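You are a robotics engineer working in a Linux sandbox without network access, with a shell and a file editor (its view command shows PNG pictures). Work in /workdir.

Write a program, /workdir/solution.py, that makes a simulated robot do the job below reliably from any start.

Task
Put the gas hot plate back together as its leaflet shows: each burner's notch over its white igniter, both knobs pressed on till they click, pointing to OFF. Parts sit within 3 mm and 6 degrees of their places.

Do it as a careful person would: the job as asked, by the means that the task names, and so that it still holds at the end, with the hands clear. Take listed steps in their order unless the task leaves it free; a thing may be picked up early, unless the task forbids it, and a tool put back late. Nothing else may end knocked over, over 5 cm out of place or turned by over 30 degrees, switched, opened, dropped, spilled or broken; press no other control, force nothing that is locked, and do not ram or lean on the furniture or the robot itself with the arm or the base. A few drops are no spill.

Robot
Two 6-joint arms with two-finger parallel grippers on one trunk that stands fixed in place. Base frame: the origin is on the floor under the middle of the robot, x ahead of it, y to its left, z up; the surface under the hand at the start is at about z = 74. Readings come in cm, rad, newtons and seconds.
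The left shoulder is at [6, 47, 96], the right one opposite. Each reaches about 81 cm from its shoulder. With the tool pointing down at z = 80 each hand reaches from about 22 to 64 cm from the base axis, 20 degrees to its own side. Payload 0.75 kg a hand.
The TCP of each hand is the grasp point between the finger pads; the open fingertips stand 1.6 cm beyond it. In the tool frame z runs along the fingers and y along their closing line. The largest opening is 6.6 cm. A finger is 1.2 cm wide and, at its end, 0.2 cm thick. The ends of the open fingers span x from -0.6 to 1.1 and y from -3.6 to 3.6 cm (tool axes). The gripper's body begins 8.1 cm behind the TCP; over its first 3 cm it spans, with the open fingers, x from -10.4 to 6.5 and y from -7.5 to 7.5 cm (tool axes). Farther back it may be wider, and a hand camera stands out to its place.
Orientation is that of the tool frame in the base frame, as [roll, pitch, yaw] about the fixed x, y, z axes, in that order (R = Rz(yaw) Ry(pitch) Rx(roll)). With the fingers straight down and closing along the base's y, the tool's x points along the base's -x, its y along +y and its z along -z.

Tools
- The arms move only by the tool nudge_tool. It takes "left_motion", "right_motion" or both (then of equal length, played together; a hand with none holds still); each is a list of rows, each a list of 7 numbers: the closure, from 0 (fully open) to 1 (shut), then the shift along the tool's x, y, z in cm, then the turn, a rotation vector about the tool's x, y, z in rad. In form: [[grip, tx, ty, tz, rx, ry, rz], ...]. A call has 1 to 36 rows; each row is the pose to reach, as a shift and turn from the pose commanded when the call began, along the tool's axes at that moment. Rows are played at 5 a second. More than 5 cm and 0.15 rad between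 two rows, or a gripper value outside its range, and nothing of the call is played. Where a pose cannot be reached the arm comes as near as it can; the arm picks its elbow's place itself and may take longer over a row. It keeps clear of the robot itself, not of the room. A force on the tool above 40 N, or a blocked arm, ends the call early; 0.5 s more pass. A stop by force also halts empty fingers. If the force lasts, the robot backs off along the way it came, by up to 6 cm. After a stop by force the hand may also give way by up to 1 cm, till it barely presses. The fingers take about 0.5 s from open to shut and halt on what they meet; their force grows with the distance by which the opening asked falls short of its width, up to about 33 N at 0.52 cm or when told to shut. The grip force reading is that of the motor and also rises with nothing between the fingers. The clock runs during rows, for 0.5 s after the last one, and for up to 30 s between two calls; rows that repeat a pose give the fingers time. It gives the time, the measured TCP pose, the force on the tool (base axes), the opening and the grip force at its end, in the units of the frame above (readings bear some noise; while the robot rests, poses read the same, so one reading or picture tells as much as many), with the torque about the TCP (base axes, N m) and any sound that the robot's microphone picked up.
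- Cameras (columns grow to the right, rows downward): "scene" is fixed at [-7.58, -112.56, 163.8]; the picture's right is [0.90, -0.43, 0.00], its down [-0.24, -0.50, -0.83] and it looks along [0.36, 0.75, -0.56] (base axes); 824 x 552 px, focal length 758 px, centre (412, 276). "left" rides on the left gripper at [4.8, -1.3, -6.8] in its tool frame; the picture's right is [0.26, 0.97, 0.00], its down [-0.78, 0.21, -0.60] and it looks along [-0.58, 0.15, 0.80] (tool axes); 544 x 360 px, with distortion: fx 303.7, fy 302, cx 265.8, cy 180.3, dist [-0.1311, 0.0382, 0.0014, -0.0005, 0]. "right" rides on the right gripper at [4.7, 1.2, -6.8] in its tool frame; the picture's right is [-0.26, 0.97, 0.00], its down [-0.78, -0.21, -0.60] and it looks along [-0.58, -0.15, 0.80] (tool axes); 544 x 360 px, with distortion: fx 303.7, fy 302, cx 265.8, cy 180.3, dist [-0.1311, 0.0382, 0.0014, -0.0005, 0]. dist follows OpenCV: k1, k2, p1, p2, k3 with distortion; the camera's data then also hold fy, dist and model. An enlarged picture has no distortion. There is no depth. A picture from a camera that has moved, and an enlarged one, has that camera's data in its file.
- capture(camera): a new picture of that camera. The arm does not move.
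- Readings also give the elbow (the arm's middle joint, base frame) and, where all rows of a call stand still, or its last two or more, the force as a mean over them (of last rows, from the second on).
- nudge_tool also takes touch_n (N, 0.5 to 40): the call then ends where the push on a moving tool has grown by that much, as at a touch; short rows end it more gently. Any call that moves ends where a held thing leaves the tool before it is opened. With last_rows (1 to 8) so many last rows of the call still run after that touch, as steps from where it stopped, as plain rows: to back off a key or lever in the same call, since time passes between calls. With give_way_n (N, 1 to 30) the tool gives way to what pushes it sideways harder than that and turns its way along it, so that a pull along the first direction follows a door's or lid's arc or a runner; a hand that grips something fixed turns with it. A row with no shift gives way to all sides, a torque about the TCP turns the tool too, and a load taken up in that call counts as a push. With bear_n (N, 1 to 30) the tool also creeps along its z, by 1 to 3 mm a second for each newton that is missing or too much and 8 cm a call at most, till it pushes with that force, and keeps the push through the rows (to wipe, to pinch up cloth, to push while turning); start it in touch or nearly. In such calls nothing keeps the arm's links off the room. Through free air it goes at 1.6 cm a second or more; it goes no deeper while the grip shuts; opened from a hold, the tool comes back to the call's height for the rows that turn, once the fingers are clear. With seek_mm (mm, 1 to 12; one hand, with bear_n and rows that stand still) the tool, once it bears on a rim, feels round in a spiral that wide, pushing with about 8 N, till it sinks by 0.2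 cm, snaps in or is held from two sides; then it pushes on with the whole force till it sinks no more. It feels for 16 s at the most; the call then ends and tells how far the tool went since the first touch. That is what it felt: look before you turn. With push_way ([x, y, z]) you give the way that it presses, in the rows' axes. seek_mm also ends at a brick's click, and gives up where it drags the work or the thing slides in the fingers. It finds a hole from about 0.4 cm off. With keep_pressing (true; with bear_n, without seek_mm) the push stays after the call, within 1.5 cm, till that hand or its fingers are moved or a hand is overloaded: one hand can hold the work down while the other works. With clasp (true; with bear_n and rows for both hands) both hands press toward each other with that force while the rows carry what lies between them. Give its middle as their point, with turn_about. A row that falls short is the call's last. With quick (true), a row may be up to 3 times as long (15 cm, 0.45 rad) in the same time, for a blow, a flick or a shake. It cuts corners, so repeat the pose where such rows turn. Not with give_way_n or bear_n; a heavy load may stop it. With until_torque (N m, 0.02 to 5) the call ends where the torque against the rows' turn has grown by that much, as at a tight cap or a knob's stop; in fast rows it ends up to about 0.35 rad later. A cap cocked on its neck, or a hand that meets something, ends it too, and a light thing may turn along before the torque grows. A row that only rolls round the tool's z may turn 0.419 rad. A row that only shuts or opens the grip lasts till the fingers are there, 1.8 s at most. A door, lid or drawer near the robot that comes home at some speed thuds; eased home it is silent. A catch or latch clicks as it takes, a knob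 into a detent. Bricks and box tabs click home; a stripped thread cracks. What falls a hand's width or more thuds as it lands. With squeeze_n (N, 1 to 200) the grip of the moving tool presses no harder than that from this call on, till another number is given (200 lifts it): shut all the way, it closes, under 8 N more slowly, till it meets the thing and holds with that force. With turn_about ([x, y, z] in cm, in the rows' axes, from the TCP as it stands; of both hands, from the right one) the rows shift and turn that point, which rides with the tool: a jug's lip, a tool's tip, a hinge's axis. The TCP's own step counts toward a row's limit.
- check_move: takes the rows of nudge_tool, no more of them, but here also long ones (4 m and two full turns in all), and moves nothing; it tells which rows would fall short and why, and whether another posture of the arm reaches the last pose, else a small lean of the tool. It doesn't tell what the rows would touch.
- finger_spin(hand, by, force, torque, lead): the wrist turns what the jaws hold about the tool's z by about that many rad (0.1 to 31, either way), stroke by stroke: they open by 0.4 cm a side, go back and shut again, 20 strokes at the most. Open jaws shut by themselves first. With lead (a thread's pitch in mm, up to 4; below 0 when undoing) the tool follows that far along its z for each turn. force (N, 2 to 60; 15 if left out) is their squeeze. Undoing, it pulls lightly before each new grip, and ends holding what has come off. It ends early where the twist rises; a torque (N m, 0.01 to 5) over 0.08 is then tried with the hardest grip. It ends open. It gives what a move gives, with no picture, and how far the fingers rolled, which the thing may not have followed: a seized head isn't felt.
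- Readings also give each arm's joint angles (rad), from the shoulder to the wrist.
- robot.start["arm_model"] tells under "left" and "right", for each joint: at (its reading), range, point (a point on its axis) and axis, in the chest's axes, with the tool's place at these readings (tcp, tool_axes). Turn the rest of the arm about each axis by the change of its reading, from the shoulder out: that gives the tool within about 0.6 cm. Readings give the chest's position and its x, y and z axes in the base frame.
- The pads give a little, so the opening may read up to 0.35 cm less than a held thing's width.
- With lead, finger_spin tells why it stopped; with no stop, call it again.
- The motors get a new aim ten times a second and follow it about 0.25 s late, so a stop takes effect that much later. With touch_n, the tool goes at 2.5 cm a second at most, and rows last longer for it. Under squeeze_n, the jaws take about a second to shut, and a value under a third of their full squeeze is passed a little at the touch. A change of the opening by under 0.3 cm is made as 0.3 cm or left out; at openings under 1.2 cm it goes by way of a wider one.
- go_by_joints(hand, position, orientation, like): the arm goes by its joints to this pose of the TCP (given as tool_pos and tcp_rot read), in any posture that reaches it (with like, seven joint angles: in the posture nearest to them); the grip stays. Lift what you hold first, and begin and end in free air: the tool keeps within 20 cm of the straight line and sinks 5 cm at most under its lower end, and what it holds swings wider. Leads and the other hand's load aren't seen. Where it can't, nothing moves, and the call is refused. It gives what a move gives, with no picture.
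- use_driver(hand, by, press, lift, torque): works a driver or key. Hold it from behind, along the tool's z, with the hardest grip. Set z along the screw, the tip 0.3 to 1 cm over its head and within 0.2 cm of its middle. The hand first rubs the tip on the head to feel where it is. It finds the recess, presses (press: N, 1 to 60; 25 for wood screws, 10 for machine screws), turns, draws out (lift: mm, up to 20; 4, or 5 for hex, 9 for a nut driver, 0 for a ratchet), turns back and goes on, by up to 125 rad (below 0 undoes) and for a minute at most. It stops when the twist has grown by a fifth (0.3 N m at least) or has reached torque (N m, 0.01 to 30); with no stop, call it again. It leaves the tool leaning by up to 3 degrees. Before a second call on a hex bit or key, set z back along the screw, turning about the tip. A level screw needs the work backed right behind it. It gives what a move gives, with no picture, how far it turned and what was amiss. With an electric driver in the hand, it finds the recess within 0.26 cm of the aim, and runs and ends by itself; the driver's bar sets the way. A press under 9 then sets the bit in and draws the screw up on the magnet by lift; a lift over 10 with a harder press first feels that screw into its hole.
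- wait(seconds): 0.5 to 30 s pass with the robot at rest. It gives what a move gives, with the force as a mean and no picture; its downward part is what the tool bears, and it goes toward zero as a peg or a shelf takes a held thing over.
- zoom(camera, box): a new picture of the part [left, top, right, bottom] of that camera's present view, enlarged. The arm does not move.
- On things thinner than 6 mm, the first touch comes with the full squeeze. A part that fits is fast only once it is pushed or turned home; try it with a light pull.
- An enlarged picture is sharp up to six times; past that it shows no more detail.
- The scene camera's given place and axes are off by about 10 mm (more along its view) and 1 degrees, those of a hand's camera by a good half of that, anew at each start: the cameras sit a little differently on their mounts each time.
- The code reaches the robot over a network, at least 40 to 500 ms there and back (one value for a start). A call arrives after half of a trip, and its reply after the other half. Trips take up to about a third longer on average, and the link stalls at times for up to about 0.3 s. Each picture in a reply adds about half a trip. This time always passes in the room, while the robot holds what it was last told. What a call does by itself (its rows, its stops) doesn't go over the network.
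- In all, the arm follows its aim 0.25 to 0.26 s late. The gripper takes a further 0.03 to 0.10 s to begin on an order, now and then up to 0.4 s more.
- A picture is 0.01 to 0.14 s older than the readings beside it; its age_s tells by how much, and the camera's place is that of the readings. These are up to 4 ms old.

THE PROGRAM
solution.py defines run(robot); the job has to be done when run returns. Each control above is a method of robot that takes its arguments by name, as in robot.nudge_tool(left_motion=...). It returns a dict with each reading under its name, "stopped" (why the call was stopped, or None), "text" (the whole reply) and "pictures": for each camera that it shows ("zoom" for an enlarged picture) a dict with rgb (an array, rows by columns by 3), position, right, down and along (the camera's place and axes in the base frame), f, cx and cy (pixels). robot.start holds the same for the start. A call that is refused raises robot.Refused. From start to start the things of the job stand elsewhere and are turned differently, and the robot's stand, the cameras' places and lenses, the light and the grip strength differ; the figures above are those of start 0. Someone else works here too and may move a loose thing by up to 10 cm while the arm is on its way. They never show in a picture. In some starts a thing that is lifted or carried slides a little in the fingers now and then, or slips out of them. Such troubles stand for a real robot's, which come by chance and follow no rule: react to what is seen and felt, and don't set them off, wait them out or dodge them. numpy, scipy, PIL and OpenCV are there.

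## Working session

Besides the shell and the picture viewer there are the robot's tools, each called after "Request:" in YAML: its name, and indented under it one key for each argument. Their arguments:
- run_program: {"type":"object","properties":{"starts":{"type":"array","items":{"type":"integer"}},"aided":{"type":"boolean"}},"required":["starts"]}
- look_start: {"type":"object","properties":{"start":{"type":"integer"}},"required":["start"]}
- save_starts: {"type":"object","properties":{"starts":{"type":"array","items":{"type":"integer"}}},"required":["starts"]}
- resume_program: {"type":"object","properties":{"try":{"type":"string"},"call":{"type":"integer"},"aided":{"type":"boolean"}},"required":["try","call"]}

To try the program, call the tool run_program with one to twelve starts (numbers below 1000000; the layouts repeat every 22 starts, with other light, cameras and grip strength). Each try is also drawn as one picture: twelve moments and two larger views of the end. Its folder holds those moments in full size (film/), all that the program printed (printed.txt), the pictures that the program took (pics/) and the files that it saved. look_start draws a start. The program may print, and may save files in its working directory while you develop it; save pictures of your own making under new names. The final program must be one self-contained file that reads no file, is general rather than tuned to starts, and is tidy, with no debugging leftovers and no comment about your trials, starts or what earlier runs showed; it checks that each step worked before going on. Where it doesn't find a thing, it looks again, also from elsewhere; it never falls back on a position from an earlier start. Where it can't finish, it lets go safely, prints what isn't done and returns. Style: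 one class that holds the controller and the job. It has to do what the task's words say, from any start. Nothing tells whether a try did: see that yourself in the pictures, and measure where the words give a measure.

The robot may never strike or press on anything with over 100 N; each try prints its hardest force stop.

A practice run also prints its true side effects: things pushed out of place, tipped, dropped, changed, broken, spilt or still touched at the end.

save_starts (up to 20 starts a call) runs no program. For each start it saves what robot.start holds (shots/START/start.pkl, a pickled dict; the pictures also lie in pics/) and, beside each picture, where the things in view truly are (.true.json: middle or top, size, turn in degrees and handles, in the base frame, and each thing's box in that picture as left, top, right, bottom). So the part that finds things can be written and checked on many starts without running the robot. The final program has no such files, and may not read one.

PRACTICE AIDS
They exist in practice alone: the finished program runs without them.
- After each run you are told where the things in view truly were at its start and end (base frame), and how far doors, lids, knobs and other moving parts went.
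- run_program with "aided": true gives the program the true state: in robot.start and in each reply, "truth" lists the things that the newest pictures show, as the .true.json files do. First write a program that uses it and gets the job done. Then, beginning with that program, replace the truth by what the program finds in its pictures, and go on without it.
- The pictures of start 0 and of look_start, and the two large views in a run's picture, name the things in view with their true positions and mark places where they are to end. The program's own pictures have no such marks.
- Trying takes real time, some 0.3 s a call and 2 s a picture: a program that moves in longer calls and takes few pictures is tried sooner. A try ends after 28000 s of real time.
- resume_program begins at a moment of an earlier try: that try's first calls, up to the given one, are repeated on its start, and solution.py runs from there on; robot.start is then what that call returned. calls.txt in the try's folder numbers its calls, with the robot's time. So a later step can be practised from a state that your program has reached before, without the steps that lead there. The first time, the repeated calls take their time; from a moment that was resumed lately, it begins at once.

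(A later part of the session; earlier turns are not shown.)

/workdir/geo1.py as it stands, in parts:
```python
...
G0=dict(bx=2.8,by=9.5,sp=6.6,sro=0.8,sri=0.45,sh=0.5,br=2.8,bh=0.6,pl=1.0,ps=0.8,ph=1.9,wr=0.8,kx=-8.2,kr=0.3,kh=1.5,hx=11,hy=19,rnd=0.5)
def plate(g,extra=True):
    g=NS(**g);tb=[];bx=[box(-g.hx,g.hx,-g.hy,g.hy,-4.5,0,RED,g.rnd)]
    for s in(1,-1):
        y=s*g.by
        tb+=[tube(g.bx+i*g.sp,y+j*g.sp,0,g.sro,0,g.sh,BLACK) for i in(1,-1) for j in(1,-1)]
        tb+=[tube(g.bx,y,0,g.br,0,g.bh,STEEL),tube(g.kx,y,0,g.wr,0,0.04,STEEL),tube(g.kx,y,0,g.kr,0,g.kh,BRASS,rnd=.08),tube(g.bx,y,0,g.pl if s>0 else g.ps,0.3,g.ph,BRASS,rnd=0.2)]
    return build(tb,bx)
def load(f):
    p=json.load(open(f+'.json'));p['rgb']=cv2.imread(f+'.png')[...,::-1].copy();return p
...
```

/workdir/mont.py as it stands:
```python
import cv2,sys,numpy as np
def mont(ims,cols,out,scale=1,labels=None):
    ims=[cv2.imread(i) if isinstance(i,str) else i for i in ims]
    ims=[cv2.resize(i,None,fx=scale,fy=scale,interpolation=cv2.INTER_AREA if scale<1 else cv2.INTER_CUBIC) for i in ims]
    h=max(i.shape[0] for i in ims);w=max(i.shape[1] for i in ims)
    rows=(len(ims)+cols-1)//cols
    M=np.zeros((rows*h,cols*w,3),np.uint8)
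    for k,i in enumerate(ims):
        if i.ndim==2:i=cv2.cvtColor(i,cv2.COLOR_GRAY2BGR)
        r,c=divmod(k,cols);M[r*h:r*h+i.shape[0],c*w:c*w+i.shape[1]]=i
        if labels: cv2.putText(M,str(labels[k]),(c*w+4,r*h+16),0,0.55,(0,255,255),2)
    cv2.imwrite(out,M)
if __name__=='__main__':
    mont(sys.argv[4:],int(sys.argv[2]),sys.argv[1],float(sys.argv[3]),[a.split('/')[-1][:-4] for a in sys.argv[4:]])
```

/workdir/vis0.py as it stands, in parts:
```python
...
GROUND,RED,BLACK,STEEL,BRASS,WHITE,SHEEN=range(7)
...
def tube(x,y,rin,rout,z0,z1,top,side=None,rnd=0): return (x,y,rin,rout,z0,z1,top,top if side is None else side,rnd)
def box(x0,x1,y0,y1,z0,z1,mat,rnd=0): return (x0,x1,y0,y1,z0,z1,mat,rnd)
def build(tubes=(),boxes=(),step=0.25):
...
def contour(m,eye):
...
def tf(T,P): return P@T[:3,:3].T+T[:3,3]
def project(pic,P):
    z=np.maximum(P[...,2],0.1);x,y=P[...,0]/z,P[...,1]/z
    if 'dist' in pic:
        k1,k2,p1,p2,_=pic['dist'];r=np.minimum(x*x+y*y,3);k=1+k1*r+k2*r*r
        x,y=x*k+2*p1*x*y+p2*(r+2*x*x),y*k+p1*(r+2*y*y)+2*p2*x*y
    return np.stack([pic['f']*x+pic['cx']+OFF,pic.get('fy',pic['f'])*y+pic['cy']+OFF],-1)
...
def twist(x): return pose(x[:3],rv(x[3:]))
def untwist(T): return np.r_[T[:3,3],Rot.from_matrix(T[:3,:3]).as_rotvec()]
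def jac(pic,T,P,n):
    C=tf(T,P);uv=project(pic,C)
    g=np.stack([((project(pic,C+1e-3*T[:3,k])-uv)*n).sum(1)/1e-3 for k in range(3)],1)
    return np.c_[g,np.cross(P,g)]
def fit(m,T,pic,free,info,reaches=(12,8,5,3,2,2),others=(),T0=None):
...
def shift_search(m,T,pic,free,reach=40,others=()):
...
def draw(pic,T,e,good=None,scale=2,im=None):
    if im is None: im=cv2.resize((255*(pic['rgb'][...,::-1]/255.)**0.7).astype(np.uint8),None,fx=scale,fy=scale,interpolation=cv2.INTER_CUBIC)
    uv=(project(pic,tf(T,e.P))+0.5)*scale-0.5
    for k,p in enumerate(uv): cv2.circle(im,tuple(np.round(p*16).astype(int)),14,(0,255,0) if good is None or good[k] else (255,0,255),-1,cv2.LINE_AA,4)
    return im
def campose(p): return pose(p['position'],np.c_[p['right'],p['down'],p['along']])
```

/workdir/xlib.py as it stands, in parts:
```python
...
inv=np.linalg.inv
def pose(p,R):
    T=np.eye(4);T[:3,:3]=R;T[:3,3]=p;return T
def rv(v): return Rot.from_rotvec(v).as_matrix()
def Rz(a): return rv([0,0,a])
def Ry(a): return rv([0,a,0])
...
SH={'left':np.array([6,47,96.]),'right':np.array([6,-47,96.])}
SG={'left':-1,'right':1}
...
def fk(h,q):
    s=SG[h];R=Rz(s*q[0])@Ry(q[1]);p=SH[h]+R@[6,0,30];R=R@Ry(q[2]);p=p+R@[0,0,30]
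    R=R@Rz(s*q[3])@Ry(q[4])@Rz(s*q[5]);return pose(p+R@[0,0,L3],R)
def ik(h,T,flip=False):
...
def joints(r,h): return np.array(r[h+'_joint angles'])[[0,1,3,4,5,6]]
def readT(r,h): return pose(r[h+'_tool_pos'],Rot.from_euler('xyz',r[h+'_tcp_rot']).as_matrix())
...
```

View /workdir/v/a.png

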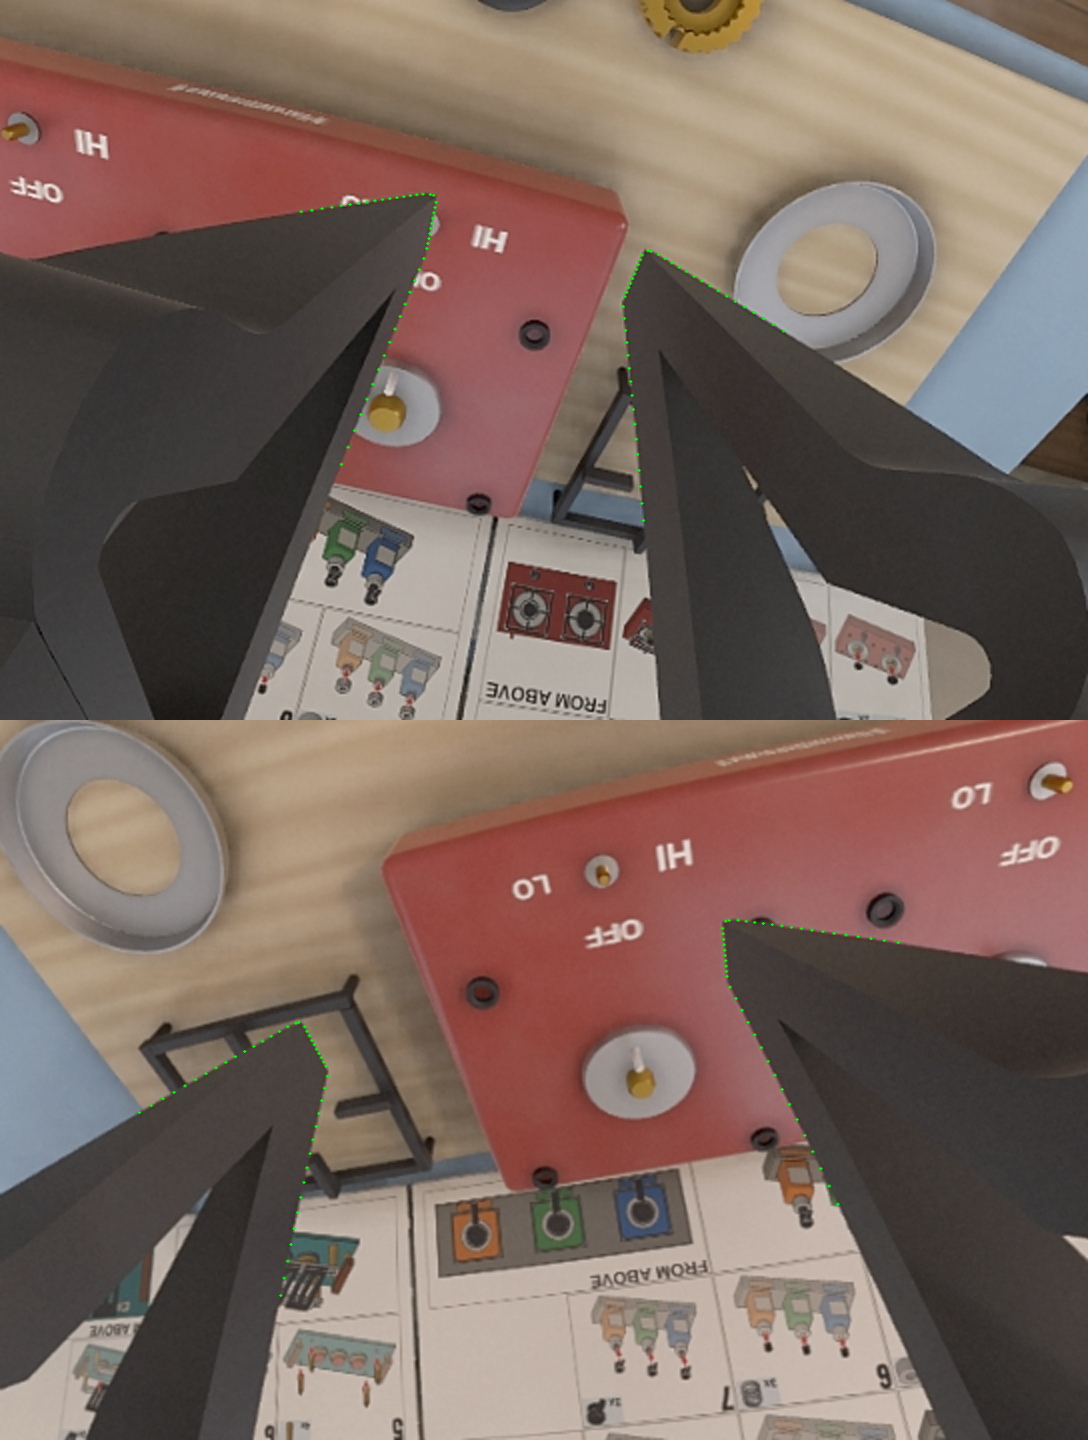

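```bash
cd /workdir; cat >> vis0.py <<'E'
MOUNT={'left':pose([4.77,-1.27,-6.83],rv([-0.544,-0.419,1.265])),'right':pose([4.77,1.27,-6.83],rv([-0.449,-0.582,1.760]))}
def finger_hulls(w):
    out=[]
    for s in(1,-1):
        pr=[[x+dx*l,s*(w/2+y+dy*l),1.44-l] for l in(0,1.5,3,4.5,6,7) for x,dx in((.913,.198),(-.084,-.353)) for y,dy in((0,.096),(.163,.442))]
        ba=[[x,s*(w/2+y),z] for y in (1.1,2.5,4,6,8) for x,z in((2.2,-3.3),(2.6,-4.2),(2.6,-5.5),(-2,-3.3),(-2,-6))]
        out+=[np.array(pr),np.array(ba)]
    return out
def free_mask(pic,M,w,margin=4):
    H,W=pic['rgb'].shape[:2];m=np.zeros((H,W),np.uint8)
    for P in finger_hulls(w):
        C=tf(inv(M),P);xy=(C[:,:2]/np.maximum(C[:,2:],0.2)).astype(np.float32);hull=cv2.convexHull(xy)[:,0]
        ok,poly=cv2.intersectConvexConvex(hull,np.float32([[-1.2,-.8],[1.2,-.8],[1.2,.8],[-1.2,.8]]))
        if ok<=0: continue
        poly=poly[:,0];d=np.vstack([np.linspace(a,b,12,endpoint=False) for a,b in zip(poly,np.roll(poly,-1,0))])
        cv2.fillPoly(m,[np.round(project(pic,np.c_[d,np.ones(len(d))])).astype(np.int32)],1)
    return cv2.dilate(m,np.ones((2*margin+1,)*2,np.uint8))==0
E
cat > geo2.py <<'E'
from geo1 import *
import time
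g,Ms=pickle.load(open('v/fing.pkl','rb'))
G=dict(G0,kx=-8.35,sh=0.45,ph=1.7,kh=1.3,br=2.87,bh=0.5,hx=11,hy=19,bx=2.9)
V=[];k=0;ims=[]
for r,HP,yaw in((0,(56.4,-4.9),1),(4,(52.8,-5.6),1),(5,(52.6,1.1),1)):
    st,L=pickle.load(open(f'runs/006_start{r}/log.pkl','rb'))
    W=pose([HP[0]-.8,HP[1],80.5],Rz(np.radians(yaw)));m=plate(G)
    for h in('left','right'):
        M=Ms[k];k+=1;t=time.time()
        for l in L:
            if l['hand']!=h or l['tag'] in('gz',): continue
            w=l['read'][h+'_grip_width'];free=free_mask(l['pic'],M,w)
            if l['tag']!='v':
                if k==1 and l['tag'] in('g0.5','g0.85'): im=l['pic']['rgb'][...,::-1].copy();im[~free,1]+=60;ims.append(im)
                if l['tag']!='g0':continue
            C=campose(l['pic'])@inv(MOUNT[h])@M;T0=inv(C)@W
            T=shift_search(m,T0,l['pic'],free,60);f=fit(m,T,l['pic'],free,np.diag([.1,.1,.1,30,30,30]),reaches=(14,12,10,8,5,3,2,2))
            V.append(NS(r=r,h=h,l=l,free=free,f=f,M=M,W=W))
        print(r,h,time.time()-t,np.array([v.f.score for v in V if v.r==r and v.h==h]).round(2))
mont(ims,2,'v/b.png')
pickle.dump(V,open('v/V.pkl','wb'))
E
python geo2.py
cat > ba.py <<'E'
from vis0 import *
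def bundle(model,G,V,keys,rounds=(3,3,2,2),minscore=0.4,prior=100,info=np.diag([.1,.1,.1,30,30,30])):
    for reach in rounds:
        m=model(G);mj=[model(dict(G,**{k:G[k]+1e-4})) for k in keys];n=len(keys);H=np.zeros((n,n));b=np.zeros(n);keep=[]
        for v in V:
            pic=v.l['pic'];f=fit(m,v.f.T,pic,v.free,info,reaches=(reach+1,reach))
            if f is None: continue
            v.f=f
            if f.score<minscore: continue
            e=f.e;eye=inv(f.T)[:3,3];uv=project(pic,tf(f.T,e.P));d=((f.target-uv)*f.n).sum(1);J=jac(pic,f.T,e.P,f.n);Jg=[]
            P0,N0,R0=contour(m,eye);u0=project(pic,tf(f.T,P0[e.index]+(R0[e.index]*e.sign)[:,None]*N0[e.index]))
            for mm in mj:
                P,N,R=contour(mm,eye)
                if len(P)!=len(P0): Jg.append(0*d);continue
                Jg.append(((project(pic,tf(f.T,P[e.index]+(R[e.index]*e.sign)[:,None]*N[e.index]))-u0)*f.n).sum(1)/1e-4)
            Jg=np.array(Jg).T;w=(f.w>0)/(1+(d/(reach*.4))**2)**2
            A=inv((J.T*w)@J+info);B=(J.T*w)@Jg;ba=(J.T*w)@d
            H+=(Jg.T*w)@Jg-B.T@A@B;b+=(Jg.T*w)@d-B.T@A@ba;keep.append((v,A,B,ba))
        dg=np.linalg.solve(H+prior*np.eye(n),b)
        for k,x in zip(keys,dg): G[k]+=x
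        for v,A,B,ba in keep: v.f.T=v.f.T@twist(A@(ba-B@dg))
        print(len(keep),'med score %.2f'%np.median([v.f.score for v in V]),{k:round(float(G[k]),3) for k in keys})
    print('sd',dict(zip(keys,np.sqrt(np.diag(inv(H+prior*np.eye(n)))).round(3).tolist())))
    return G
E
cat > geo3.py <<'E'
from geo1 import *
from ba import *
V=pickle.load(open('v/V.pkl','rb'))
G=dict(G0,kx=-8.35,sh=0.45,ph=1.7,kh=1.3,br=2.87,bh=0.5,hx=11,hy=19,bx=2.9)
G=bundle(plate,G,V,[k for k in G if k not in('sp','sri')],rounds=(4,3,3,2))
pickle.dump((G,V),open('v/V2.pkl','wb'))
print(np.array([v.f.score for v in V]).round(2))
E
time python geo3.py
```

```text
0 left 1.6897611618041992 [0.77 0.79 0.76 0.66 0.64 0.7  0.73 0.66 0.68 0.65 0.78 0.89 0.73 0.67 0.68 0.71 0.8  0.54 0.74 0.8  0.77 0.73 0.67 0.68 0.78 0.67 0.78 0.75 0.63
 0.8  0.68 0.77]
0 right 1.6478898525238037 [0.75 0.74 0.77 0.7  0.71 0.64 0.65 0.63 0.7  0.67 0.68 0.76 0.74 0.64 0.64 0.51 0.62 0.52 0.71 0.48 0.72 0.52 0.57 0.58 0.54 0.64 0.57 0.66 0.69
 0.6  0.71 0.65]
4 left 1.717088222503662 [0.65 0.65 0.68 0.72 0.72 0.72 0.67 0.66 0.62 0.72 0.66 0.64 0.57 0.73 0.74 0.62 0.63 0.6  0.71 0.79 0.69 0.63 0.71 0.69 0.7  0.56 0.61 0.66 0.47
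 0.57 0.65 0.64]
4 right 1.7201499938964844 [0.62 0.62 0.69 0.68 0.57 0.67 0.68 0.64 0.7  0.62 0.61 0.67 0.71 0.74 0.69 0.69 0.67 0.62 0.72 0.66 0.69 0.71 0.69 0.63 0.59 0.62 0.63 0.69 0.63
 0.52 0.7  0.58]
5 left 1.7574841976165771 [0.64 0.62 0.61 0.72 0.62 0.58 0.68 0.63 0.65 0.77 0.65 0.64 0.76 0.68 0.75 0.72 0.72 0.66 0.78 0.65 0.68 0.75 0.62 0.83 0.78 0.66 0.55 0.6  0.55
 0.64 0.66 0.66]
5 right 1.6679613590240479 [0.59 0.64 0.61 0.67 0.68 0.6  0.66 0.65 0.58 0.58 0.61 0.65 0.67 0.67 0.67 0.72 0.67 0.61 0.71 0.54 0.54 0.67 0.51 0.61 0.69 0.63 0.67 0.61 0.65
 0.61 0.73 0.72]
192 med score 0.67 {'bx': 2.849, 'by': 9.494, 'sro': 0.789, 'sh': 0.442, 'br': 2.856, 'bh': 0.586, 'pl': 0.987, 'ps': 0.711, 'ph': 1.595, 'wr': 0.735, 'kx': -8.283, 'kr': 0.262, 'kh': 1.216, 'hx': 10.951, 'hy': 18.941, 'rnd': 0.754}
192 med score 0.87 {'bx': 2.824, 'by': 9.495, 'sro': 0.789, 'sh': 0.443, 'br': 2.861, 'bh': 0.59, 'pl': 0.996, 'ps': 0.709, 'ph': 1.565, 'wr': 0.72, 'kx': -8.286, 'kr': 0.259, 'kh': 1.194, 'hx': 10.959, 'hy': 18.948, 'rnd': 0.852}
192 med score 0.88 {'bx': 2.807, 'by': 9.496, 'sro': 0.79, 'sh': 0.44, 'br': 2.865, 'bh': 0.585, 'pl': 0.998, 'ps': 0.709, 'ph': 1.553, 'wr': 0.714, 'kx': -8.296, 'kr': 0.259, 'kh': 1.181, 'hx': 10.964, 'hy': 18.958, 'rnd': 0.902}
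192 med score 0.88 {'bx': 2.797, 'by': 9.497, 'sro': 0.79, 'sh': 0.436, 'br': 2.868, 'bh': 0.576, 'pl': 1.0, 'ps': 0.71, 'ph': 1.547, 'wr': 0.711, 'kx': -8.305, 'kr': 0.261, 'kh': 1.173, 'hx': 10.966, 'hy': 18.967, 'rnd': 0.928}
sd {'bx': 0.003, 'by': 0.001, 'sro': 0.001, 'sh': 0.003, 'br': 0.001, 'bh': 0.004, 'pl': 0.002, 'ps': 0.003, 'ph': 0.006, 'wr': 0.002, 'kx': 0.003, 'kr': 0.001, 'kh': 0.006, 'hx': 0.004, 'hy': 0.004, 'rnd': 0.011}
[0.82 0.85 0.92 0.91 0.79 0.88 0.83 0.84 0.91 0.88 0.87 0.87 0.84 0.9  0.88 0.88 0.89 0.9  0.88 1.   0.96 0.96 0.86 0.96 0.97 0.85 0.95 0.96 0.91
 1.   0.83 0.96 0.85 0.87 0.83 0.9  0.89 0.85 0.86 0.83 0.74 0.86 0.88 0.81 0.81 0.9  0.9  0.88 0.97 0.88 0.97 0.88 0.96 0.94 0.83 0.9  0.94 0.87
 0.9  0.91 0.9  0.92 0.99 0.95 0.86 0.85 0.78 0.77 0.86 0.78 0.84 0.83 0.82 0.87 0.86 0.85 0.84 0.86 0.84 0.86 0.84 0.94 0.9  1.   0.97 0.95 0.94
 1.   0.92 0.89 0.91 0.88 0.91 0.88 0.96 0.91 0.86 0.84 0.85 0.92 0.82 0.8  0.82 0.88 0.83 0.84 0.83 0.84 0.91 0.84 0.84 0.77 0.86 0.96 0.99 0.97
 0.98 0.94 0.9  0.89 0.94 0.81 0.91 0.92 0.93 0.97 0.94 0.9  0.83 0.85 0.79 0.86 0.85 0.8  0.83 0.86 0.84 0.88 0.88 0.86 0.84 0.9  0.85 0.88 0.86
 0.9  0.98 0.92 0.91 0.97 0.93 0.97 0.96 0.97 0.89 0.89 0.87 0.82 0.88 0.96 0.88 0.88 0.85 0.83 0.87 0.86 0.86 0.79 0.83 0.8  0.78 0.9  0.85 0.85
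 0.8  0.9  0.85 0.92 0.95 0.91 0.94 0.89 0.91 0.89 0.97 0.93 0.96 0.91 0.91 0.93 0.9  0.93]
real	0m13.834s
user	0m13.670s
sys	0m0.349s
```

```bash
cd /workdir; cat > geo4.py <<'E'
from geo1 import *
G,V=pickle.load(open('v/V2.pkl','rb'))
s=100;xs=np.arange(4.5,-1.5,-1/s);ys=np.arange(4.5,-4.5,-1/s);X,Y=np.meshgrid(xs,ys,indexing='ij');out=[]
for sg in(1,-1):
    acc=0;wt=0
    for v in V:
        pic=v.l['pic'];C=tf(v.f.T,np.stack([X-8.3,Y+9.5*sg,0*X],-1));uv=project(pic,C).astype(np.float32)
        if np.linalg.norm(C[300,450])>24: continue
        ok=cv2.remap(v.free.astype(np.float32),uv[...,0],uv[...,1],1)>.99
        im=cv2.remap(pic['rgb'],uv[...,0],uv[...,1],cv2.INTER_CUBIC).astype(float)
        acc=acc+im*ok[...,None];wt=wt+ok[...,None]
    out.append(acc/np.maximum(wt,1))
A=(out[0]+out[1])/2
g=A[...,1];b=(g>(np.percentile(g,30)+np.percentile(g,99))/2).astype(np.uint8)
n,lab,stt,c=cv2.connectedComponentsWithStats(b)
for k in range(1,n):
    x,y,w,h,a=stt[k];print('y %.2f..%.2f x %.2f..%.2f'%(ys[x+w-1],ys[x],xs[y+h-1],xs[y]),a)
    cs,_=cv2.findContours((lab==k).astype(np.uint8),cv2.RETR_CCOMP,1)
    for cc in cs: print('   ',[(round(xs[p[1]],2).item(),round(ys[p[0]],2).item()) for p in cv2.approxPolyDP(cc,5,True)[:,0]])
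cv2.imwrite('v/a.png',np.hstack([o[...,::-1] for o in out]).astype(np.uint8)[::2,::2])
E
python geo4.py
cat > kin0.py <<'E'
from geo1 import *
G,V=pickle.load(open('v/V2.pkl','rb'))
for r in (0,4,5):
  for h in('left','right'):
    print(r,h)
    for v in [v for v in V if v.r==r and v.h==h][::3]:
        Tt=v.W@inv(v.f.T)@inv(v.M);q=joints(v.l['read'],h);Tr=readT(v.l['read'],h);qt=ik(h,Tt);qc=ik(h,v.l['cmd'][h])
        print(q.round(2),'dp',(Tt-Tr)[:3,3].round(2),'dq',None if qt is None else np.degrees(qt-q).round(1),'cmd',np.degrees(qc-q).round(1))
E
python kin0.py
```

```text
y 0.35..1.28 x 2.55..3.49 4973
    [(3.48, 0.94), (3.24, 1.25), (2.83, 1.26), (2.57, 0.99), (2.58, 0.62), (2.79, 0.39), (3.23, 0.38), (3.45, 0.6)]
    [(3.32, 0.86), (3.29, 0.69), (3.1, 0.58), (2.83, 0.61), (2.72, 0.75), (2.74, 0.93), (2.92, 1.05), (3.17, 1.04)]
y -0.45..0.24 x 2.57..3.47 3602
    [(3.45, -0.42), (3.44, 0.23), (2.58, 0.21), (2.61, 0.03), (2.87, -0.02), (2.93, -0.43), (3.04, -0.37), (3.09, 0.02), (3.3, -0.02), (3.32, -0.4)]
y -1.25..-0.54 x 2.57..3.47 3631
    [(3.45, -1.22), (3.43, -0.56), (2.59, -0.57), (2.59, -0.75), (2.87, -0.81), (2.92, -1.22), (3.03, -1.19), (3.1, -0.77), (3.29, -0.8), (3.32, -1.2)]
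y 2.89..3.85 x -0.50..0.60 6914
    [(0.58, 3.82), (-0.46, 3.84), (-0.46, 3.59), (-0.04, 3.53), (-0.03, 3.24), (-0.09, 3.15), (-0.46, 3.13), (-0.48, 2.92), (0.56, 2.9), (0.57, 3.13), (0.18, 3.19), (0.17, 3.5), (0.24, 3.58), (0.55, 3.58)]
y 2.45..2.72 x -0.50..0.60 3013
    [(0.6, 2.62), (0.54, 2.72), (-0.43, 2.72), (-0.5, 2.53), (-0.44, 2.45), (0.54, 2.45)]
y -3.90..-3.03 x -0.39..0.49 4356
    [(0.49, -3.44), (0.36, -3.13), (0.0, -3.03), (-0.3, -3.18), (-0.39, -3.47), (-0.27, -3.78), (0.08, -3.9), (0.4, -3.75)]
    [(0.33, -3.42), (0.3, -3.58), (0.12, -3.68), (-0.14, -3.63), (-0.23, -3.5), (-0.19, -3.34), (0.0, -3.25), (0.24, -3.29)]
y -2.98..-2.34 x -0.37..0.47 2485
    [(0.44, -2.36), (-0.33, -2.35), (-0.35, -2.96), (-0.22, -2.92), (-0.18, -2.56), (0.39, -2.55), (0.46, -2.5)]
0 left
[0.86 0.62 0.84 0.01 1.68 0.87] dp [ 0.07  0.45 -0.51] dq [-1.1 -0.2  1.2  1.9 -0.1  0.1] cmd [ 0.1  0.8 -1.  -0.4  0.2 -0.2]
[ 0.75  0.86  0.58 -0.01  1.58 -0.03] dp [ 0.17  0.39 -0.44] dq [-1.3  0.5 -0.5  2.4  0.9  0.1] cmd [-0.2 -0.   0.5 -0.2 -0.4 -0.4]
[ 0.59  0.46  1.21  0.01  1.24 -0.39] dp [ 0.13  0.22 -0.51] dq [-1.2  0.6 -0.2  2.6  0.5 -0. ] cmd [ 0.3 -1.7  0.4 -0.7 -0.3  0.2]
[ 0.58  0.74  0.74  0.14  1.59 -0.82] dp [ 0.09  0.26 -0.32] dq [-1.2  0.8 -0.7  2.5  1.   0.1] cmd [ 0.  -2.1  0.5 -0.7 -0.1 -0.1]
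[ 0.72  0.39  1.48  0.08  0.8  -0.25] dp [ 0.35  0.41 -0.51] dq [-1.4  0.7 -0.3  3.1  0.7 -0.5] cmd [-0.2  0.6  0.3 -0.6 -0.4  0.1]
[ 0.66  0.81  0.86  0.08  1.18 -0.11] dp [ 0.26  0.35 -0.38] dq [-1.2  1.1 -1.5  2.7  1.6  0.1] cmd [ 0.2  0.1  0.4 -0.8 -1.   0.6]
[0.74 0.78 0.95 0.04 1.09 2.94] dp [ 0.18  0.57 -0.52] dq [-1.3  0.2  0.4  2.6  0.3 -0. ] cmd [ 0.3 -1.9  0.1 -0.8  0.3  0.6]
[0.68 0.69 0.77 0.22 1.19 2.94] dp [ 0.15  0.4  -0.44] dq [-1.1  0.4  0.1  2.5  0.9  0.1] cmd [ 0.2  0.3 -0.1 -0.4 -0.   0.2]
[0.53 0.69 0.68 0.38 1.24 2.54] dp [ 0.1   0.34 -0.27] dq [-1.1  0.3  0.2  2.6  0.8 -0.1] cmd [ 0.1  0.1  0.2 -0.6 -0.4  0.1]
[0.71 0.61 1.07 0.29 1.02 2.6 ] dp [ 0.24  0.49 -0.35] dq [-1.3  0.3  0.4  3.   0.7 -0.4] cmd [ 0.4 -1.9  0.7 -0.9 -0.5  0.7]
[0.69 0.54 1.44 0.25 0.65 2.76] dp [ 0.36  0.55 -0.53] dq [-1.5  0.6 -0.   3.9  0.7 -1.2] cmd [-0.1 -1.6  0.2 -0.7 -0.2  0.4]
0 right
[0.72 0.33 1.32 0.01 1.5  0.72] dp [-0.1  -0.24 -0.62] dq [-0.5  0.4  0.6  0.6  0.1  1.1] cmd [ 0.3  0.5 -0.3 -0.5 -0.3  0.4]
[ 0.33  0.59  1.15  0.43  1.26 -1.2 ] dp [-0.05 -0.11 -0.36] dq [-0.5  0.5 -0.   1.2  0.7  0.8] cmd [-0.2  0.2 -0.2 -0.  -0.1 -0.2]
[ 0.44  0.76  0.96  0.3   1.23 -1.01] dp [-0.02 -0.19 -0.42] dq [-0.5  0.7 -0.5  1.1  1.   1. ] cmd [-0.1  0.4 -0.6 -0.   0.   0.2]
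[ 0.49  0.35  1.56  0.21  0.86 -0.7 ] dp [ 0.01 -0.23 -0.56] dq [-0.6  0.6 -0.1  1.2  0.8  0.8] cmd [ 0.2  0.2  0.4 -0.6 -0.5  0.7]
[ 0.53  0.13  1.56 -0.03  1.14 -0.34] dp [-0.1  -0.18 -0.66] dq [-0.6  0.4  0.4  1.   0.3  1. ] cmd [-0.1  0.5 -0.6 -0.5  0.1  0. ]
[ 0.62  0.89  0.61 -0.04  1.51  1.31] dp [ 0.   -0.4  -0.59] dq [-0.6  0.4  0.2  0.7  0.6  0.9] cmd [-0.  -0.1  0.5 -0.3 -0.2  0.2]
[0.44 0.45 1.4  0.56 1.   2.07] dp [-0.06 -0.21 -0.48] dq [-0.7  0.3  0.4  1.4  0.4  0.3] cmd [-0.2 -2.   0.8 -0.  -0.5 -0.1]
[0.59 0.67 1.1  0.45 1.06 2.33] dp [-0.01 -0.28 -0.52] dq [-0.5  0.4  0.3  0.9  0.5  0.7] cmd [ 0.3 -2.4  1.2 -0.2 -0.9  0.4]
[0.68 0.52 1.43 0.32 0.72 2.47] dp [ 0.09 -0.33 -0.69] dq [-0.5  0.5  0.1  0.9  0.5  0.8] cmd [ 0.2 -2.   0.8 -0.  -0.4 -0.1]
[0.65 0.78 0.7  0.21 1.46 2.57] dp [-0.03 -0.34 -0.54] dq [-0.6  0.3  0.3  0.9  0.7  0.8] cmd [ 0.1  0.3 -0.2 -0.1  0.3 -0. ]
[0.48 0.79 0.9  0.39 1.1  2.06] dp [ 0.03 -0.31 -0.52] dq [-0.6  0.6 -0.1  1.1  0.8  0.8] cmd [-0.1  0.4 -0.3 -0.1  0.2 -0.2]
4 left
[0.88 0.66 0.77 0.   1.71 0.87] dp [-0.26 -0.31 -0.55] dq [-0.1 -2.   4.5  1.3 -4.2 -0.9] cmd [-0.1  0.2  0.   0.  -0.1  0. ]
[ 0.6   0.29  1.52  0.22  1.13 -0.35] dp [ 0.06 -0.33 -0.22] dq [-0.3 -0.6  1.7  1.7 -2.7 -1.3] cmd [-0.  -1.4  0.2 -0.3  0.3  0.8]
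[ 0.91  1.    0.46 -0.15  1.53  0.15] dp [-0.27 -0.29 -0.45] dq [-0.1 -3.3  7.1  1.5 -5.4 -0.3] cmd [ 0.1 -0.1  0.5 -0.2 -0.3  0. ]
[0.82 0.58 0.93 0.01 1.47 0.47] dp [-0.19 -0.35 -0.35] dq [-0.1 -1.4  3.2  1.5 -3.4 -0.9] cmd [ 0.2 -1.4  0.1 -0.2 -0.2  0.1]
[ 1.16  0.74  0.86 -0.41  1.58  1.43] dp [-0.35 -0.23 -0.69] dq [-0.  -1.4  3.4  1.3 -3.4  0.2] cmd [ 0.1 -2.   0.5  0.1 -0.1  0.3]
[ 1.18  0.83  0.55 -0.41  1.66  1.28] dp [-0.34 -0.22 -0.65] dq [-0.  -2.9  6.3  1.4 -4.8  0.7] cmd [ 0.2 -0.   0.5 -0.2 -0.3  0.5]
[0.65 0.33 1.52 0.32 0.73 2.75] dp [ 0.1  -0.05 -0.06] dq [-0.2 -0.6  1.5  2.1 -2.3 -1.5] cmd [ 0.  -1.8  0.6 -0.6 -0.5  0.7]
[0.7  0.76 0.84 0.35 1.09 2.44] dp [-0.04 -0.15 -0.12] dq [-0.2 -1.3  3.3  2.  -3.2 -1.8] cmd [ 0.   0.6 -0.7  0.2  0.5 -0.1]
[0.74 0.3  1.37 0.37 0.92 2.4 ] dp [-0.05 -0.08 -0.02] dq [-0.2 -1.   2.3  2.  -2.8 -1.7] cmd [ 0.4 -1.7  0.4 -0.8 -0.3  0.8]
[0.68 0.57 1.22 0.35 1.05 2.57] dp [-0.03 -0.13 -0.18] dq [-0.3 -1.1  2.8  2.2 -3.2 -2. ] cmd [-0.1 -2.   0.8 -0.3  0.2  0.2]
[0.65 0.62 1.21 0.32 0.76 2.48] dp [ 0.08 -0.04 -0.09] dq [-0.2 -0.7  2.1  2.1 -2.8 -1.7] cmd [-0.  -2.1  0.5 -0.4 -0.1 -0. ]
4 right
[0.71 0.31 1.34 0.   1.48 0.71] dp [-0.1   0.26 -0.72] dq [ 1.1 -0.2  1.5 -1.7 -1.9 -0.4] cmd [ 0.2  0.4 -0.2 -0.2 -0.1  0.2]
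[ 0.48  0.74  0.84  0.07  1.54 -1.02] dp [-0.08  0.13 -0.6 ] dq [ 0.6 -0.8  2.3 -1.1 -2.3 -1. ] cmd [-0.   0.1 -0.  -0.3 -0.   0.3]
[ 0.74  0.24  1.65 -0.18  1.13  0.3 ] dp [-0.09  0.24 -0.59] dq [ 1.   0.1  1.1 -1.8 -1.6 -0.1] cmd [-0.2  0.4 -0.1  0.  -0.2  0. ]
[ 0.76  0.17  1.71 -0.04  0.98  0.  ] dp [-0.1   0.31 -0.6 ] dq [ 1.1  0.2  0.9 -2.1 -1.7  0.1] cmd [ 0.1 -1.3 -0.6  0.   0.3  0.1]
[ 0.52  0.52  1.39  0.35  0.97 -1.15] dp [-0.07  0.18 -0.65] dq [ 0.7 -0.1  1.2 -1.2 -2.  -1.1] cmd [-0.2  0.3 -0.4 -0.2 -0.2  0. ]
[ 0.42  0.06  1.94  0.18  0.8  -0.68] dp [-0.16  0.23 -0.58] dq [ 1.1 -0.1  1.4 -1.6 -2.3 -0.3] cmd [ 0.1 -1.3  0.4 -0.4 -0.3  0.5]
[0.68 0.6  0.84 0.06 1.5  2.65] dp [-0.09  0.26 -0.69] dq [ 0.9 -0.4  1.9 -1.8 -1.9 -0.8] cmd [ 0.2  0.4 -0.2  0.   0.3  0.1]
[0.64 0.44 1.17 0.11 1.34 2.6 ] dp [-0.09  0.23 -0.68] dq [ 0.9 -0.2  1.3 -1.8 -1.6 -0.6] cmd [ 0.3 -1.7  0.3 -0.2  0.   0.3]
[0.72 0.49 1.36 0.1  0.94 2.61] dp [-0.09  0.15 -0.69] dq [ 0.8  0.2  1.  -2.  -1.5 -0.5] cmd [ 0.1 -1.9  0.6  0.1 -0.2 -0. ]
[0.48 0.23 1.64 0.3  0.73 2.71] dp [-0.2   0.1  -0.57] dq [ 0.9 -0.4  1.7 -1.8 -2.1 -0.6] cmd [-0.2 -1.1 -0.1 -0.1  0.2  0.2]
[0.44 0.44 1.47 0.43 0.85 2.36] dp [-0.2   0.04 -0.62] dq [ 0.7 -0.3  1.7 -1.4 -2.1 -1.1] cmd [-0.2 -1.7  0.3 -0.1  0.   0.1]
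5 left
[0.78 0.43 1.15 0.   1.55 0.78] dp [-0.11 -0.01 -0.37] dq [-0.9 -0.6  1.4  2.4 -1.4  1.9] cmd [-0.1 -0.   0.5 -0.2 -0.3  0.2]
[ 0.64 -0.05  1.92  0.26  0.95 -0.42] dp [ 0.01 -0.16 -0.24] dq [-0.8 -0.1  1.2  2.9 -1.4  1.4] cmd [ 0.1 -1.2  0.5  0.1 -0.2  0. ]
[ 0.76  0.2   1.96 -0.    0.54 -0.19] dp [ 0.18  0.11 -0.32] dq [-0.9  0.2  0.6  2.7 -1.2  1.8] cmd [-0.1 -1.3  0.2 -0.1 -0.1  0.1]
[ 1.02 -0.12  1.95 -0.23  1.02  0.53] dp [-0.16 -0.02 -0.48] dq [-0.9 -0.1  0.9  2.3 -1.1  2. ] cmd [ 0.  -0.8  0.2 -0.1 -0.1 -0.5]
[ 0.45  0.13  1.66  0.23  1.23 -0.7 ] dp [-0.15 -0.22 -0.27] dq [-0.9 -0.3  1.2  2.8 -1.3  1.5] cmd [ 0.  -1.3 -0.  -0.4  0.1  0.4]
[ 0.7   0.12  1.76  0.13  0.9  -0.34] dp [ 0.05 -0.07 -0.28] dq [-0.9 -0.1  0.9  2.9 -1.4  1.6] cmd [-0.2 -1.1  0.1 -0.1 -0.2 -0.1]
[0.56 0.76 0.66 0.37 1.56 2.22] dp [ 0.1   0.23 -0.01] dq [-1.1 -0.8  2.1  2.7 -1.2  1.3] cmd [-0.1  0.3 -0.2 -0.   0.1 -0.1]
[0.65 0.38 1.16 0.27 1.03 2.49] dp [ 0.12  0.19 -0.11] dq [-0.9 -0.4  1.2  2.5 -0.9  1.7] cmd [-0.1  0.4 -0.3 -0.2  0.  -0. ]
[0.68 0.7  0.55 0.08 1.63 2.74] dp [-0.01  0.19 -0.24] dq [-1.1 -1.3  2.8  2.6 -1.5  1.7] cmd [ 0.2  0.1 -0.  -0.2  0.1  0.4]
[0.67 0.77 0.87 0.26 1.22 2.21] dp [ 0.13  0.16 -0.1 ] dq [-0.9 -0.4  1.3  2.5 -0.9  1.6] cmd [-0.1  0.3 -0.3 -0.   0.3 -0.2]
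[0.64 0.78 0.99 0.2  1.16 2.65] dp [ 0.05  0.1  -0.18] dq [-0.9 -0.4  1.4  2.4 -1.1  1.7] cmd [ 0.1 -2.4  0.5 -0.4 -0.2  0.1]
5 right
[0.81 0.49 1.06 0.   1.59 0.81] dp [-0.06  0.04 -0.54] dq [-0.2 -0.2  1.4  0.6 -1.3 -0.3] cmd [ 0.2  0.4 -0.2 -0.3 -0.3  0.3]
[ 0.91  0.35  1.49 -0.14  1.09  0.3 ] dp [-0.   -0.02 -0.56] dq [-0.3  0.   1.   0.7 -1.4 -0.1] cmd [ 0.3  0.6  0.1 -0.3 -0.2  0.6]
[ 0.77  0.14  1.77 -0.05  0.81 -0.  ] dp [ 0.1   0.03 -0.46] dq [-0.3  0.2  0.8  0.9 -1.4 -0.3] cmd [ 0.2 -1.1  0.3 -0.4 -0.3  0.5]
[ 0.93  0.62  0.88 -0.05  1.71  1.12] dp [-0.14 -0.03 -0.63] dq [-0.1 -0.7  2.2  0.5 -1.8 -0.2] cmd [ 0.1 -2.   0.3  0.1 -0.1  0.2]
[ 0.81  0.36  1.47 -0.15  1.13  0.36] dp [-0.02  0.02 -0.54] dq [-0.1  0.   1.   0.6 -1.3  0. ] cmd [ 0.4 -1.3  0.4 -0.4  0.   0.4]
[ 0.77  0.55  0.91 -0.06  1.6  -0.22] dp [-0.01  0.04 -0.47] dq [-0.3 -0.5  1.5  1.1 -1.3 -0.4] cmd [-0.1  0.3 -0.  -0.2 -0.1 -0.2]
[0.69 0.81 0.55 0.03 1.55 2.96] dp [-0.05 -0.03 -0.51] dq [-0.3 -0.9  2.6  1.1 -1.6 -0.6] cmd [ 0.3 -0.4  1.  -0.6 -0.6  0.1]
[0.54 0.57 1.09 0.44 1.04 2.46] dp [ 0.11 -0.   -0.3 ] dq [-0.4  0.1  0.6  1.3 -0.5 -0.8] cmd [-0.1 -1.8 -0.2 -0.1 -0.1  0.1]
[0.61 0.7  1.05 0.27 1.15 2.37] dp [ 0.05 -0.05 -0.4 ] dq [-0.4  0.1  0.7  1.1 -0.7 -0.7] cmd [-0.3 -1.8  0.2 -0.2  0.2 -0.2]
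[0.74 0.48 1.29 0.05 0.96 2.83] dp [ 0.02 -0.06 -0.46] dq [-0.5  0.   0.8  1.1 -0.8 -0.6] cmd [ 0.3 -1.7  0.6 -0.7 -0.4  0.5]
[0.66 0.2  1.52 0.1  0.83 3.  ] dp [ 0.06 -0.03 -0.4 ] dq [-0.4  0.   0.8  1.3 -0.7 -0.8] cmd [ 0.1 -1.4  0.5 -0.7 -0.4  0.8]
```

View /workdir/v/a.png

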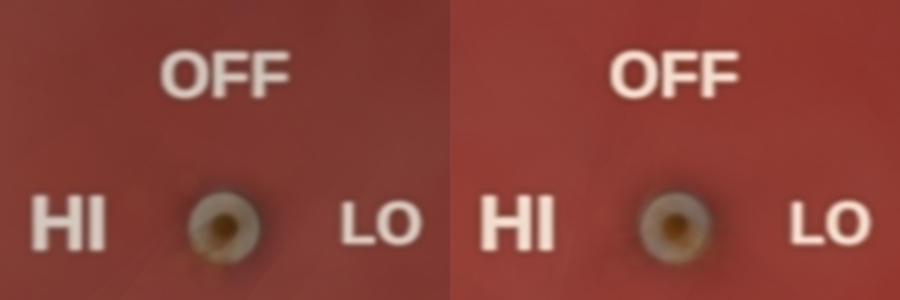

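```bash
cd /workdir; cat > models.py <<'E'
from vis0 import *
G0=dict(bx=2.8,by=9.5,sp=6.6,sro=0.79,sri=0.45,sh=0.44,br=2.87,bh=0.58,pl=1.0,ps=0.71,ph=1.55,wr=0.71,kx=-8.3,kr=0.26,kh=1.18,hx=10.97,hy=18.97,rnd=0.93,lz=0.02,lx=0,ly=0,grow=0,wz=0.04,ix=-2.35,ir=0.2,ih=2.6,brnd=0.01)
STROKES=[(-.48,.58,3.59,3.83),(-.48,.58,2.9,3.14),(-.04,.17,3.0,3.7),(-.48,.58,2.47,2.71),(-.36,.46,-2.55,-2.35),(-.36,-.19,-2.97,-2.4),
 (2.58,3.46,.03,.23),(3.3,3.46,-.44,.1),(2.9,3.07,-.42,.1),(2.58,3.46,-.76,-.56),(3.3,3.46,-1.23,-.7),(2.9,3.07,-1.21,-.7)]
def plate(g):
    g=NS(**g);tb=[];bx=[box(-g.hx,g.hx,-g.hy,g.hy,-4.5,0,RED,g.rnd),box(-10.3,10.3,-18.3,18.3,-1,0,RED)]
    for s in(1,-1):
        y=s*g.by
        tb+=[tube(g.bx+i*g.sp,y+j*g.sp,0,g.sro,0,g.sh,BLACK) for i in(1,-1) for j in(1,-1)]
        tb+=[tube(g.bx,y,0,g.br,0,g.bh,STEEL,rnd=g.brnd),tube(g.kx,y,0,g.wr,g.wz-.01,g.wz,STEEL),tube(g.kx,y,0,g.kr,0,g.kh,BRASS,rnd=.08),tube(g.bx,y,0,g.pl if s>0 else g.ps,0.3,g.ph,BRASS,rnd=0.2),tube(g.bx+g.ix,y,0,g.ir,0.5,g.ih,WHITE,rnd=.1)]
        x0,y0,e=g.kx+g.lx,y+g.ly,g.grow
        bx+=[box(x0+a-e,x0+b+e,y0+c-e,y0+d+e,0,g.lz,WHITE) for a,b,c,d in STROKES]
        tb+=[tube(x0+3.02,y0+.815,.27-e,.465+e,0,g.lz,WHITE),tube(x0+.05,y0-3.465,.25-e,.435+e,0,g.lz,WHITE)]
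    return build(tb,bx)
E
cat > geo5.py <<'E'
from models import *
from ba import *
from mont import mont
_,V=pickle.load(open('v/V2.pkl','rb'))
G=bundle(plate,dict(G0),V,[k for k in G0 if k not in('sp','sri','ix','ir','ih','lz','wz')],rounds=(2,2,2))
pickle.dump((G,V),open('v/V3.pkl','wb'))
mont([draw(V[k].l['pic'],V[k].f.T,V[k].f.e,V[k].f.good) for k in(15,18)],1,'v/a.png')
E
python geo5.py
cat > kin1.py <<'E'
from models import *
from scipy.optimize import least_squares
np.set_printoptions(precision=2,suppress=True,linewidth=170)
G,V=pickle.load(open('v/V3.pkl','rb'))
def frames(h,q):
    s=SG[h];R0=Rz(s*q[0]);R1=R0@Ry(q[1]);p1=SH[h];p2=p1+R1@[6,0,30];R2=R1@Ry(q[2]);p3=p2+R2@[0,0,30];R3=R2@Rz(s*q[3]);R4=R3@Ry(q[4]);R5=R4@Rz(s*q[5])
    return [p1,p1,p2,p3,p3,p3],[s*R0[:,2],R1[:,1],R2[:,1],s*R3[:,2],R4[:,1],s*R5[:,2]],pose(p3+20*R5[:,2],R5)
def grav(h,q):
    P,A,T=frames(h,q);ms=[(0.8,P[1]*.4+P[2]*.6,1),(0.8,P[2]*.35+P[3]*.65,2),(0.8,tf(T,np.array([-1.5,0,-12.])),5)]
    return np.array([sum(m*9.81*A[j]@np.cross(c-P[j],[0,0,-1])/100 for m,c,k in ms if j<=k) for j in range(6)])
if __name__=='__main__':
  for mode in range(5):
    print('mode',mode)
    for r in (0,4,5):
        vs=[v for v in V if v.r==r]
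        def res(x,show=False):
            W=vs[0].W@twist(np.r_[x[:3],0,0,x[3]]);out=[]
            for v in vs:
                y=x[4:].reshape(2,-1)[int(v.h=='right')];q=joints(v.l['read'],v.h);qr=ik(v.h,readT(v.l['read'],v.h));q=q if qr is None or mode==4 else qr
                qc=ik(v.h,v.l['cmd'][v.h]);dq=y[:6].copy()
                if mode>=1: dq+=y[6:12]*grav(v.h,q)
                if mode>=2: dq+=y[12:18]*np.tanh((qc-q)/.004)
                T=fk(v.h,q+dq)
                if mode>=3: T=T@twist(y[18:24])
                out.append(untwist(inv(T)@W@inv(v.f.T)@inv(v.M)))
            out=np.array(out)
            if show: print(r,'rms mm',10*out[:,:3].std(0),'deg',np.degrees(out[:,3:].std(0)),'W',x[:4]);[print('    ',np.degrees(y[:18]),y[18:21],np.degrees(y[21:])) for y in x[4:].reshape(2,-1) if mode in(1,3)]
            return np.r_[(out/[.05,.05,.05,.003,.003,.003]).ravel(),x[:4]/[.05,.05,1,.005],x[4:]/np.tile([.05]*6+[.02]*6+[.01]*6+[.2]*3+[.01]*3,2)]
        s=least_squares(res,np.zeros(52),loss='soft_l1',f_scale=2,max_nfev=6);res(s.x,True)
E
python kin1.py
```

```text
192 med score 0.82 {'bx': 2.778, 'by': 9.497, 'sro': 0.789, 'sh': 0.441, 'br': 2.87, 'bh': 0.577, 'pl': 1.0, 'ps': 0.709, 'ph': 1.552, 'wr': 0.707, 'kx': -8.323, 'kr': 0.26, 'kh': 1.195, 'hx': 10.997, 'hy': 18.932, 'rnd': 0.756, 'lx': 0.002, 'ly': 0.001, 'grow': 0.014, 'brnd': -0.0}
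192 med score 0.83 {'bx': 2.76, 'by': 9.497, 'sro': 0.789, 'sh': 0.443, 'br': 2.87, 'bh': 0.575, 'pl': 1.0, 'ps': 0.709, 'ph': 1.553, 'wr': 0.705, 'kx': -8.34, 'kr': 0.26, 'kh': 1.203, 'hx': 11.024, 'hy': 18.895, 'rnd': 0.674, 'lx': 0.002, 'ly': 0.001, 'grow': 0.018, 'brnd': -0.006}
192 med score 0.84 {'bx': 2.743, 'by': 9.497, 'sro': 0.789, 'sh': 0.444, 'br': 2.87, 'bh': 0.573, 'pl': 1.0, 'ps': 0.709, 'ph': 1.554, 'wr': 0.704, 'kx': -8.358, 'kr': 0.26, 'kh': 1.207, 'hx': 11.039, 'hy': 18.868, 'rnd': 0.613, 'lx': 0.002, 'ly': 0.001, 'grow': 0.019, 'brnd': -0.011}
sd {'bx': 0.005, 'by': 0.001, 'sro': 0.001, 'sh': 0.003, 'br': 0.001, 'bh': 0.004, 'pl': 0.002, 'ps': 0.003, 'ph': 0.006, 'wr': 0.002, 'kx': 0.005, 'kr': 0.001, 'kh': 0.006, 'hx': 0.009, 'hy': 0.007, 'rnd': 0.026, 'lx': 0.002, 'ly': 0.001, 'grow': 0.001, 'brnd': 0.002}
mode 0
0 rms mm [1.   1.04 0.94] deg [1.06 0.55 0.82] W [ 0. -0.  0.  0.]
4 rms mm [1.27 0.93 1.11] deg [0.59 0.84 0.13] W [ 0. -0.  0.  0.]
5 rms mm [0.89 0.71 0.8 ] deg [0.17 0.31 0.15] W [ 0.    0.    0.   -0.01]
mode 1
0 rms mm [3.76 3.09 1.75] deg [1.57 0.92 1.94] W [0. 0. 0. 0.]
     [0. 0. 0. 0. 0. 0. 0. 0. 0. 0. 0. 0. 0. 0. 0. 0. 0. 0.] [0. 0. 0.] [0. 0. 0.]
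     [0. 0. 0. 0. 0. 0. 0. 0. 0. 0. 0. 0. 0. 0. 0. 0. 0. 0.] [0. 0. 0.] [0. 0. 0.]
4 rms mm [2.32 2.47 2.  ] deg [1.13 1.3  1.16] W [0. 0. 0. 0.]
     [0. 0. 0. 0. 0. 0. 0. 0. 0. 0. 0. 0. 0. 0. 0. 0. 0. 0.] [0. 0. 0.] [0. 0. 0.]
     [0. 0. 0. 0. 0. 0. 0. 0. 0. 0. 0. 0. 0. 0. 0. 0. 0. 0.] [0. 0. 0.] [0. 0. 0.]
5 rms mm [1.85 0.93 1.6 ] deg [1.16 1.02 1.9 ] W [0. 0. 0. 0.]
     [0. 0. 0. 0. 0. 0. 0. 0. 0. 0. 0. 0. 0. 0. 0. 0. 0. 0.] [0. 0. 0.] [0. 0. 0.]
     [0. 0. 0. 0. 0. 0. 0. 0. 0. 0. 0. 0. 0. 0. 0. 0. 0. 0.] [0. 0. 0.] [0. 0. 0.]
mode 2
0 rms mm [3.76 3.09 1.75] deg [1.57 0.92 1.94] W [0. 0. 0. 0.]
4 rms mm [2.32 2.47 2.  ] deg [1.13 1.3  1.16] W [0. 0. 0. 0.]
5 rms mm [1.85 0.93 1.6 ] deg [1.16 1.02 1.9 ] W [0. 0. 0. 0.]
mode 3
0 rms mm [3.76 3.09 1.75] deg [1.57 0.92 1.94] W [0. 0. 0. 0.]
     [0. 0. 0. 0. 0. 0. 0. 0. 0. 0. 0. 0. 0. 0. 0. 0. 0. 0.] [0. 0. 0.] [0. 0. 0.]
     [0. 0. 0. 0. 0. 0. 0. 0. 0. 0. 0. 0. 0. 0. 0. 0. 0. 0.] [0. 0. 0.] [0. 0. 0.]
4 rms mm [2.32 2.47 2.  ] deg [1.13 1.3  1.16] W [0. 0. 0. 0.]
     [0. 0. 0. 0. 0. 0. 0. 0. 0. 0. 0. 0. 0. 0. 0. 0. 0. 0.] [0. 0. 0.] [0. 0. 0.]
     [0. 0. 0. 0. 0. 0. 0. 0. 0. 0. 0. 0. 0. 0. 0. 0. 0. 0.] [0. 0. 0.] [0. 0. 0.]
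5 rms mm [1.85 0.93 1.6 ] deg [1.16 1.02 1.9 ] W [0. 0. 0. 0.]
     [0. 0. 0. 0. 0. 0. 0. 0. 0. 0. 0. 0. 0. 0. 0. 0. 0. 0.] [0. 0. 0.] [0. 0. 0.]
     [0. 0. 0. 0. 0. 0. 0. 0. 0. 0. 0. 0. 0. 0. 0. 0. 0. 0.] [0. 0. 0.] [0. 0. 0.]
mode 4
0 rms mm [3.94 3.18 1.73] deg [1.57 0.91 1.99] W [0. 0. 0. 0.]
4 rms mm [2.37 2.46 1.99] deg [1.13 1.31 1.13] W [0. 0. 0. 0.]
5 rms mm [2.11 1.   1.65] deg [1.16 1.02 1.95] W [0. 0. 0. 0.]
```

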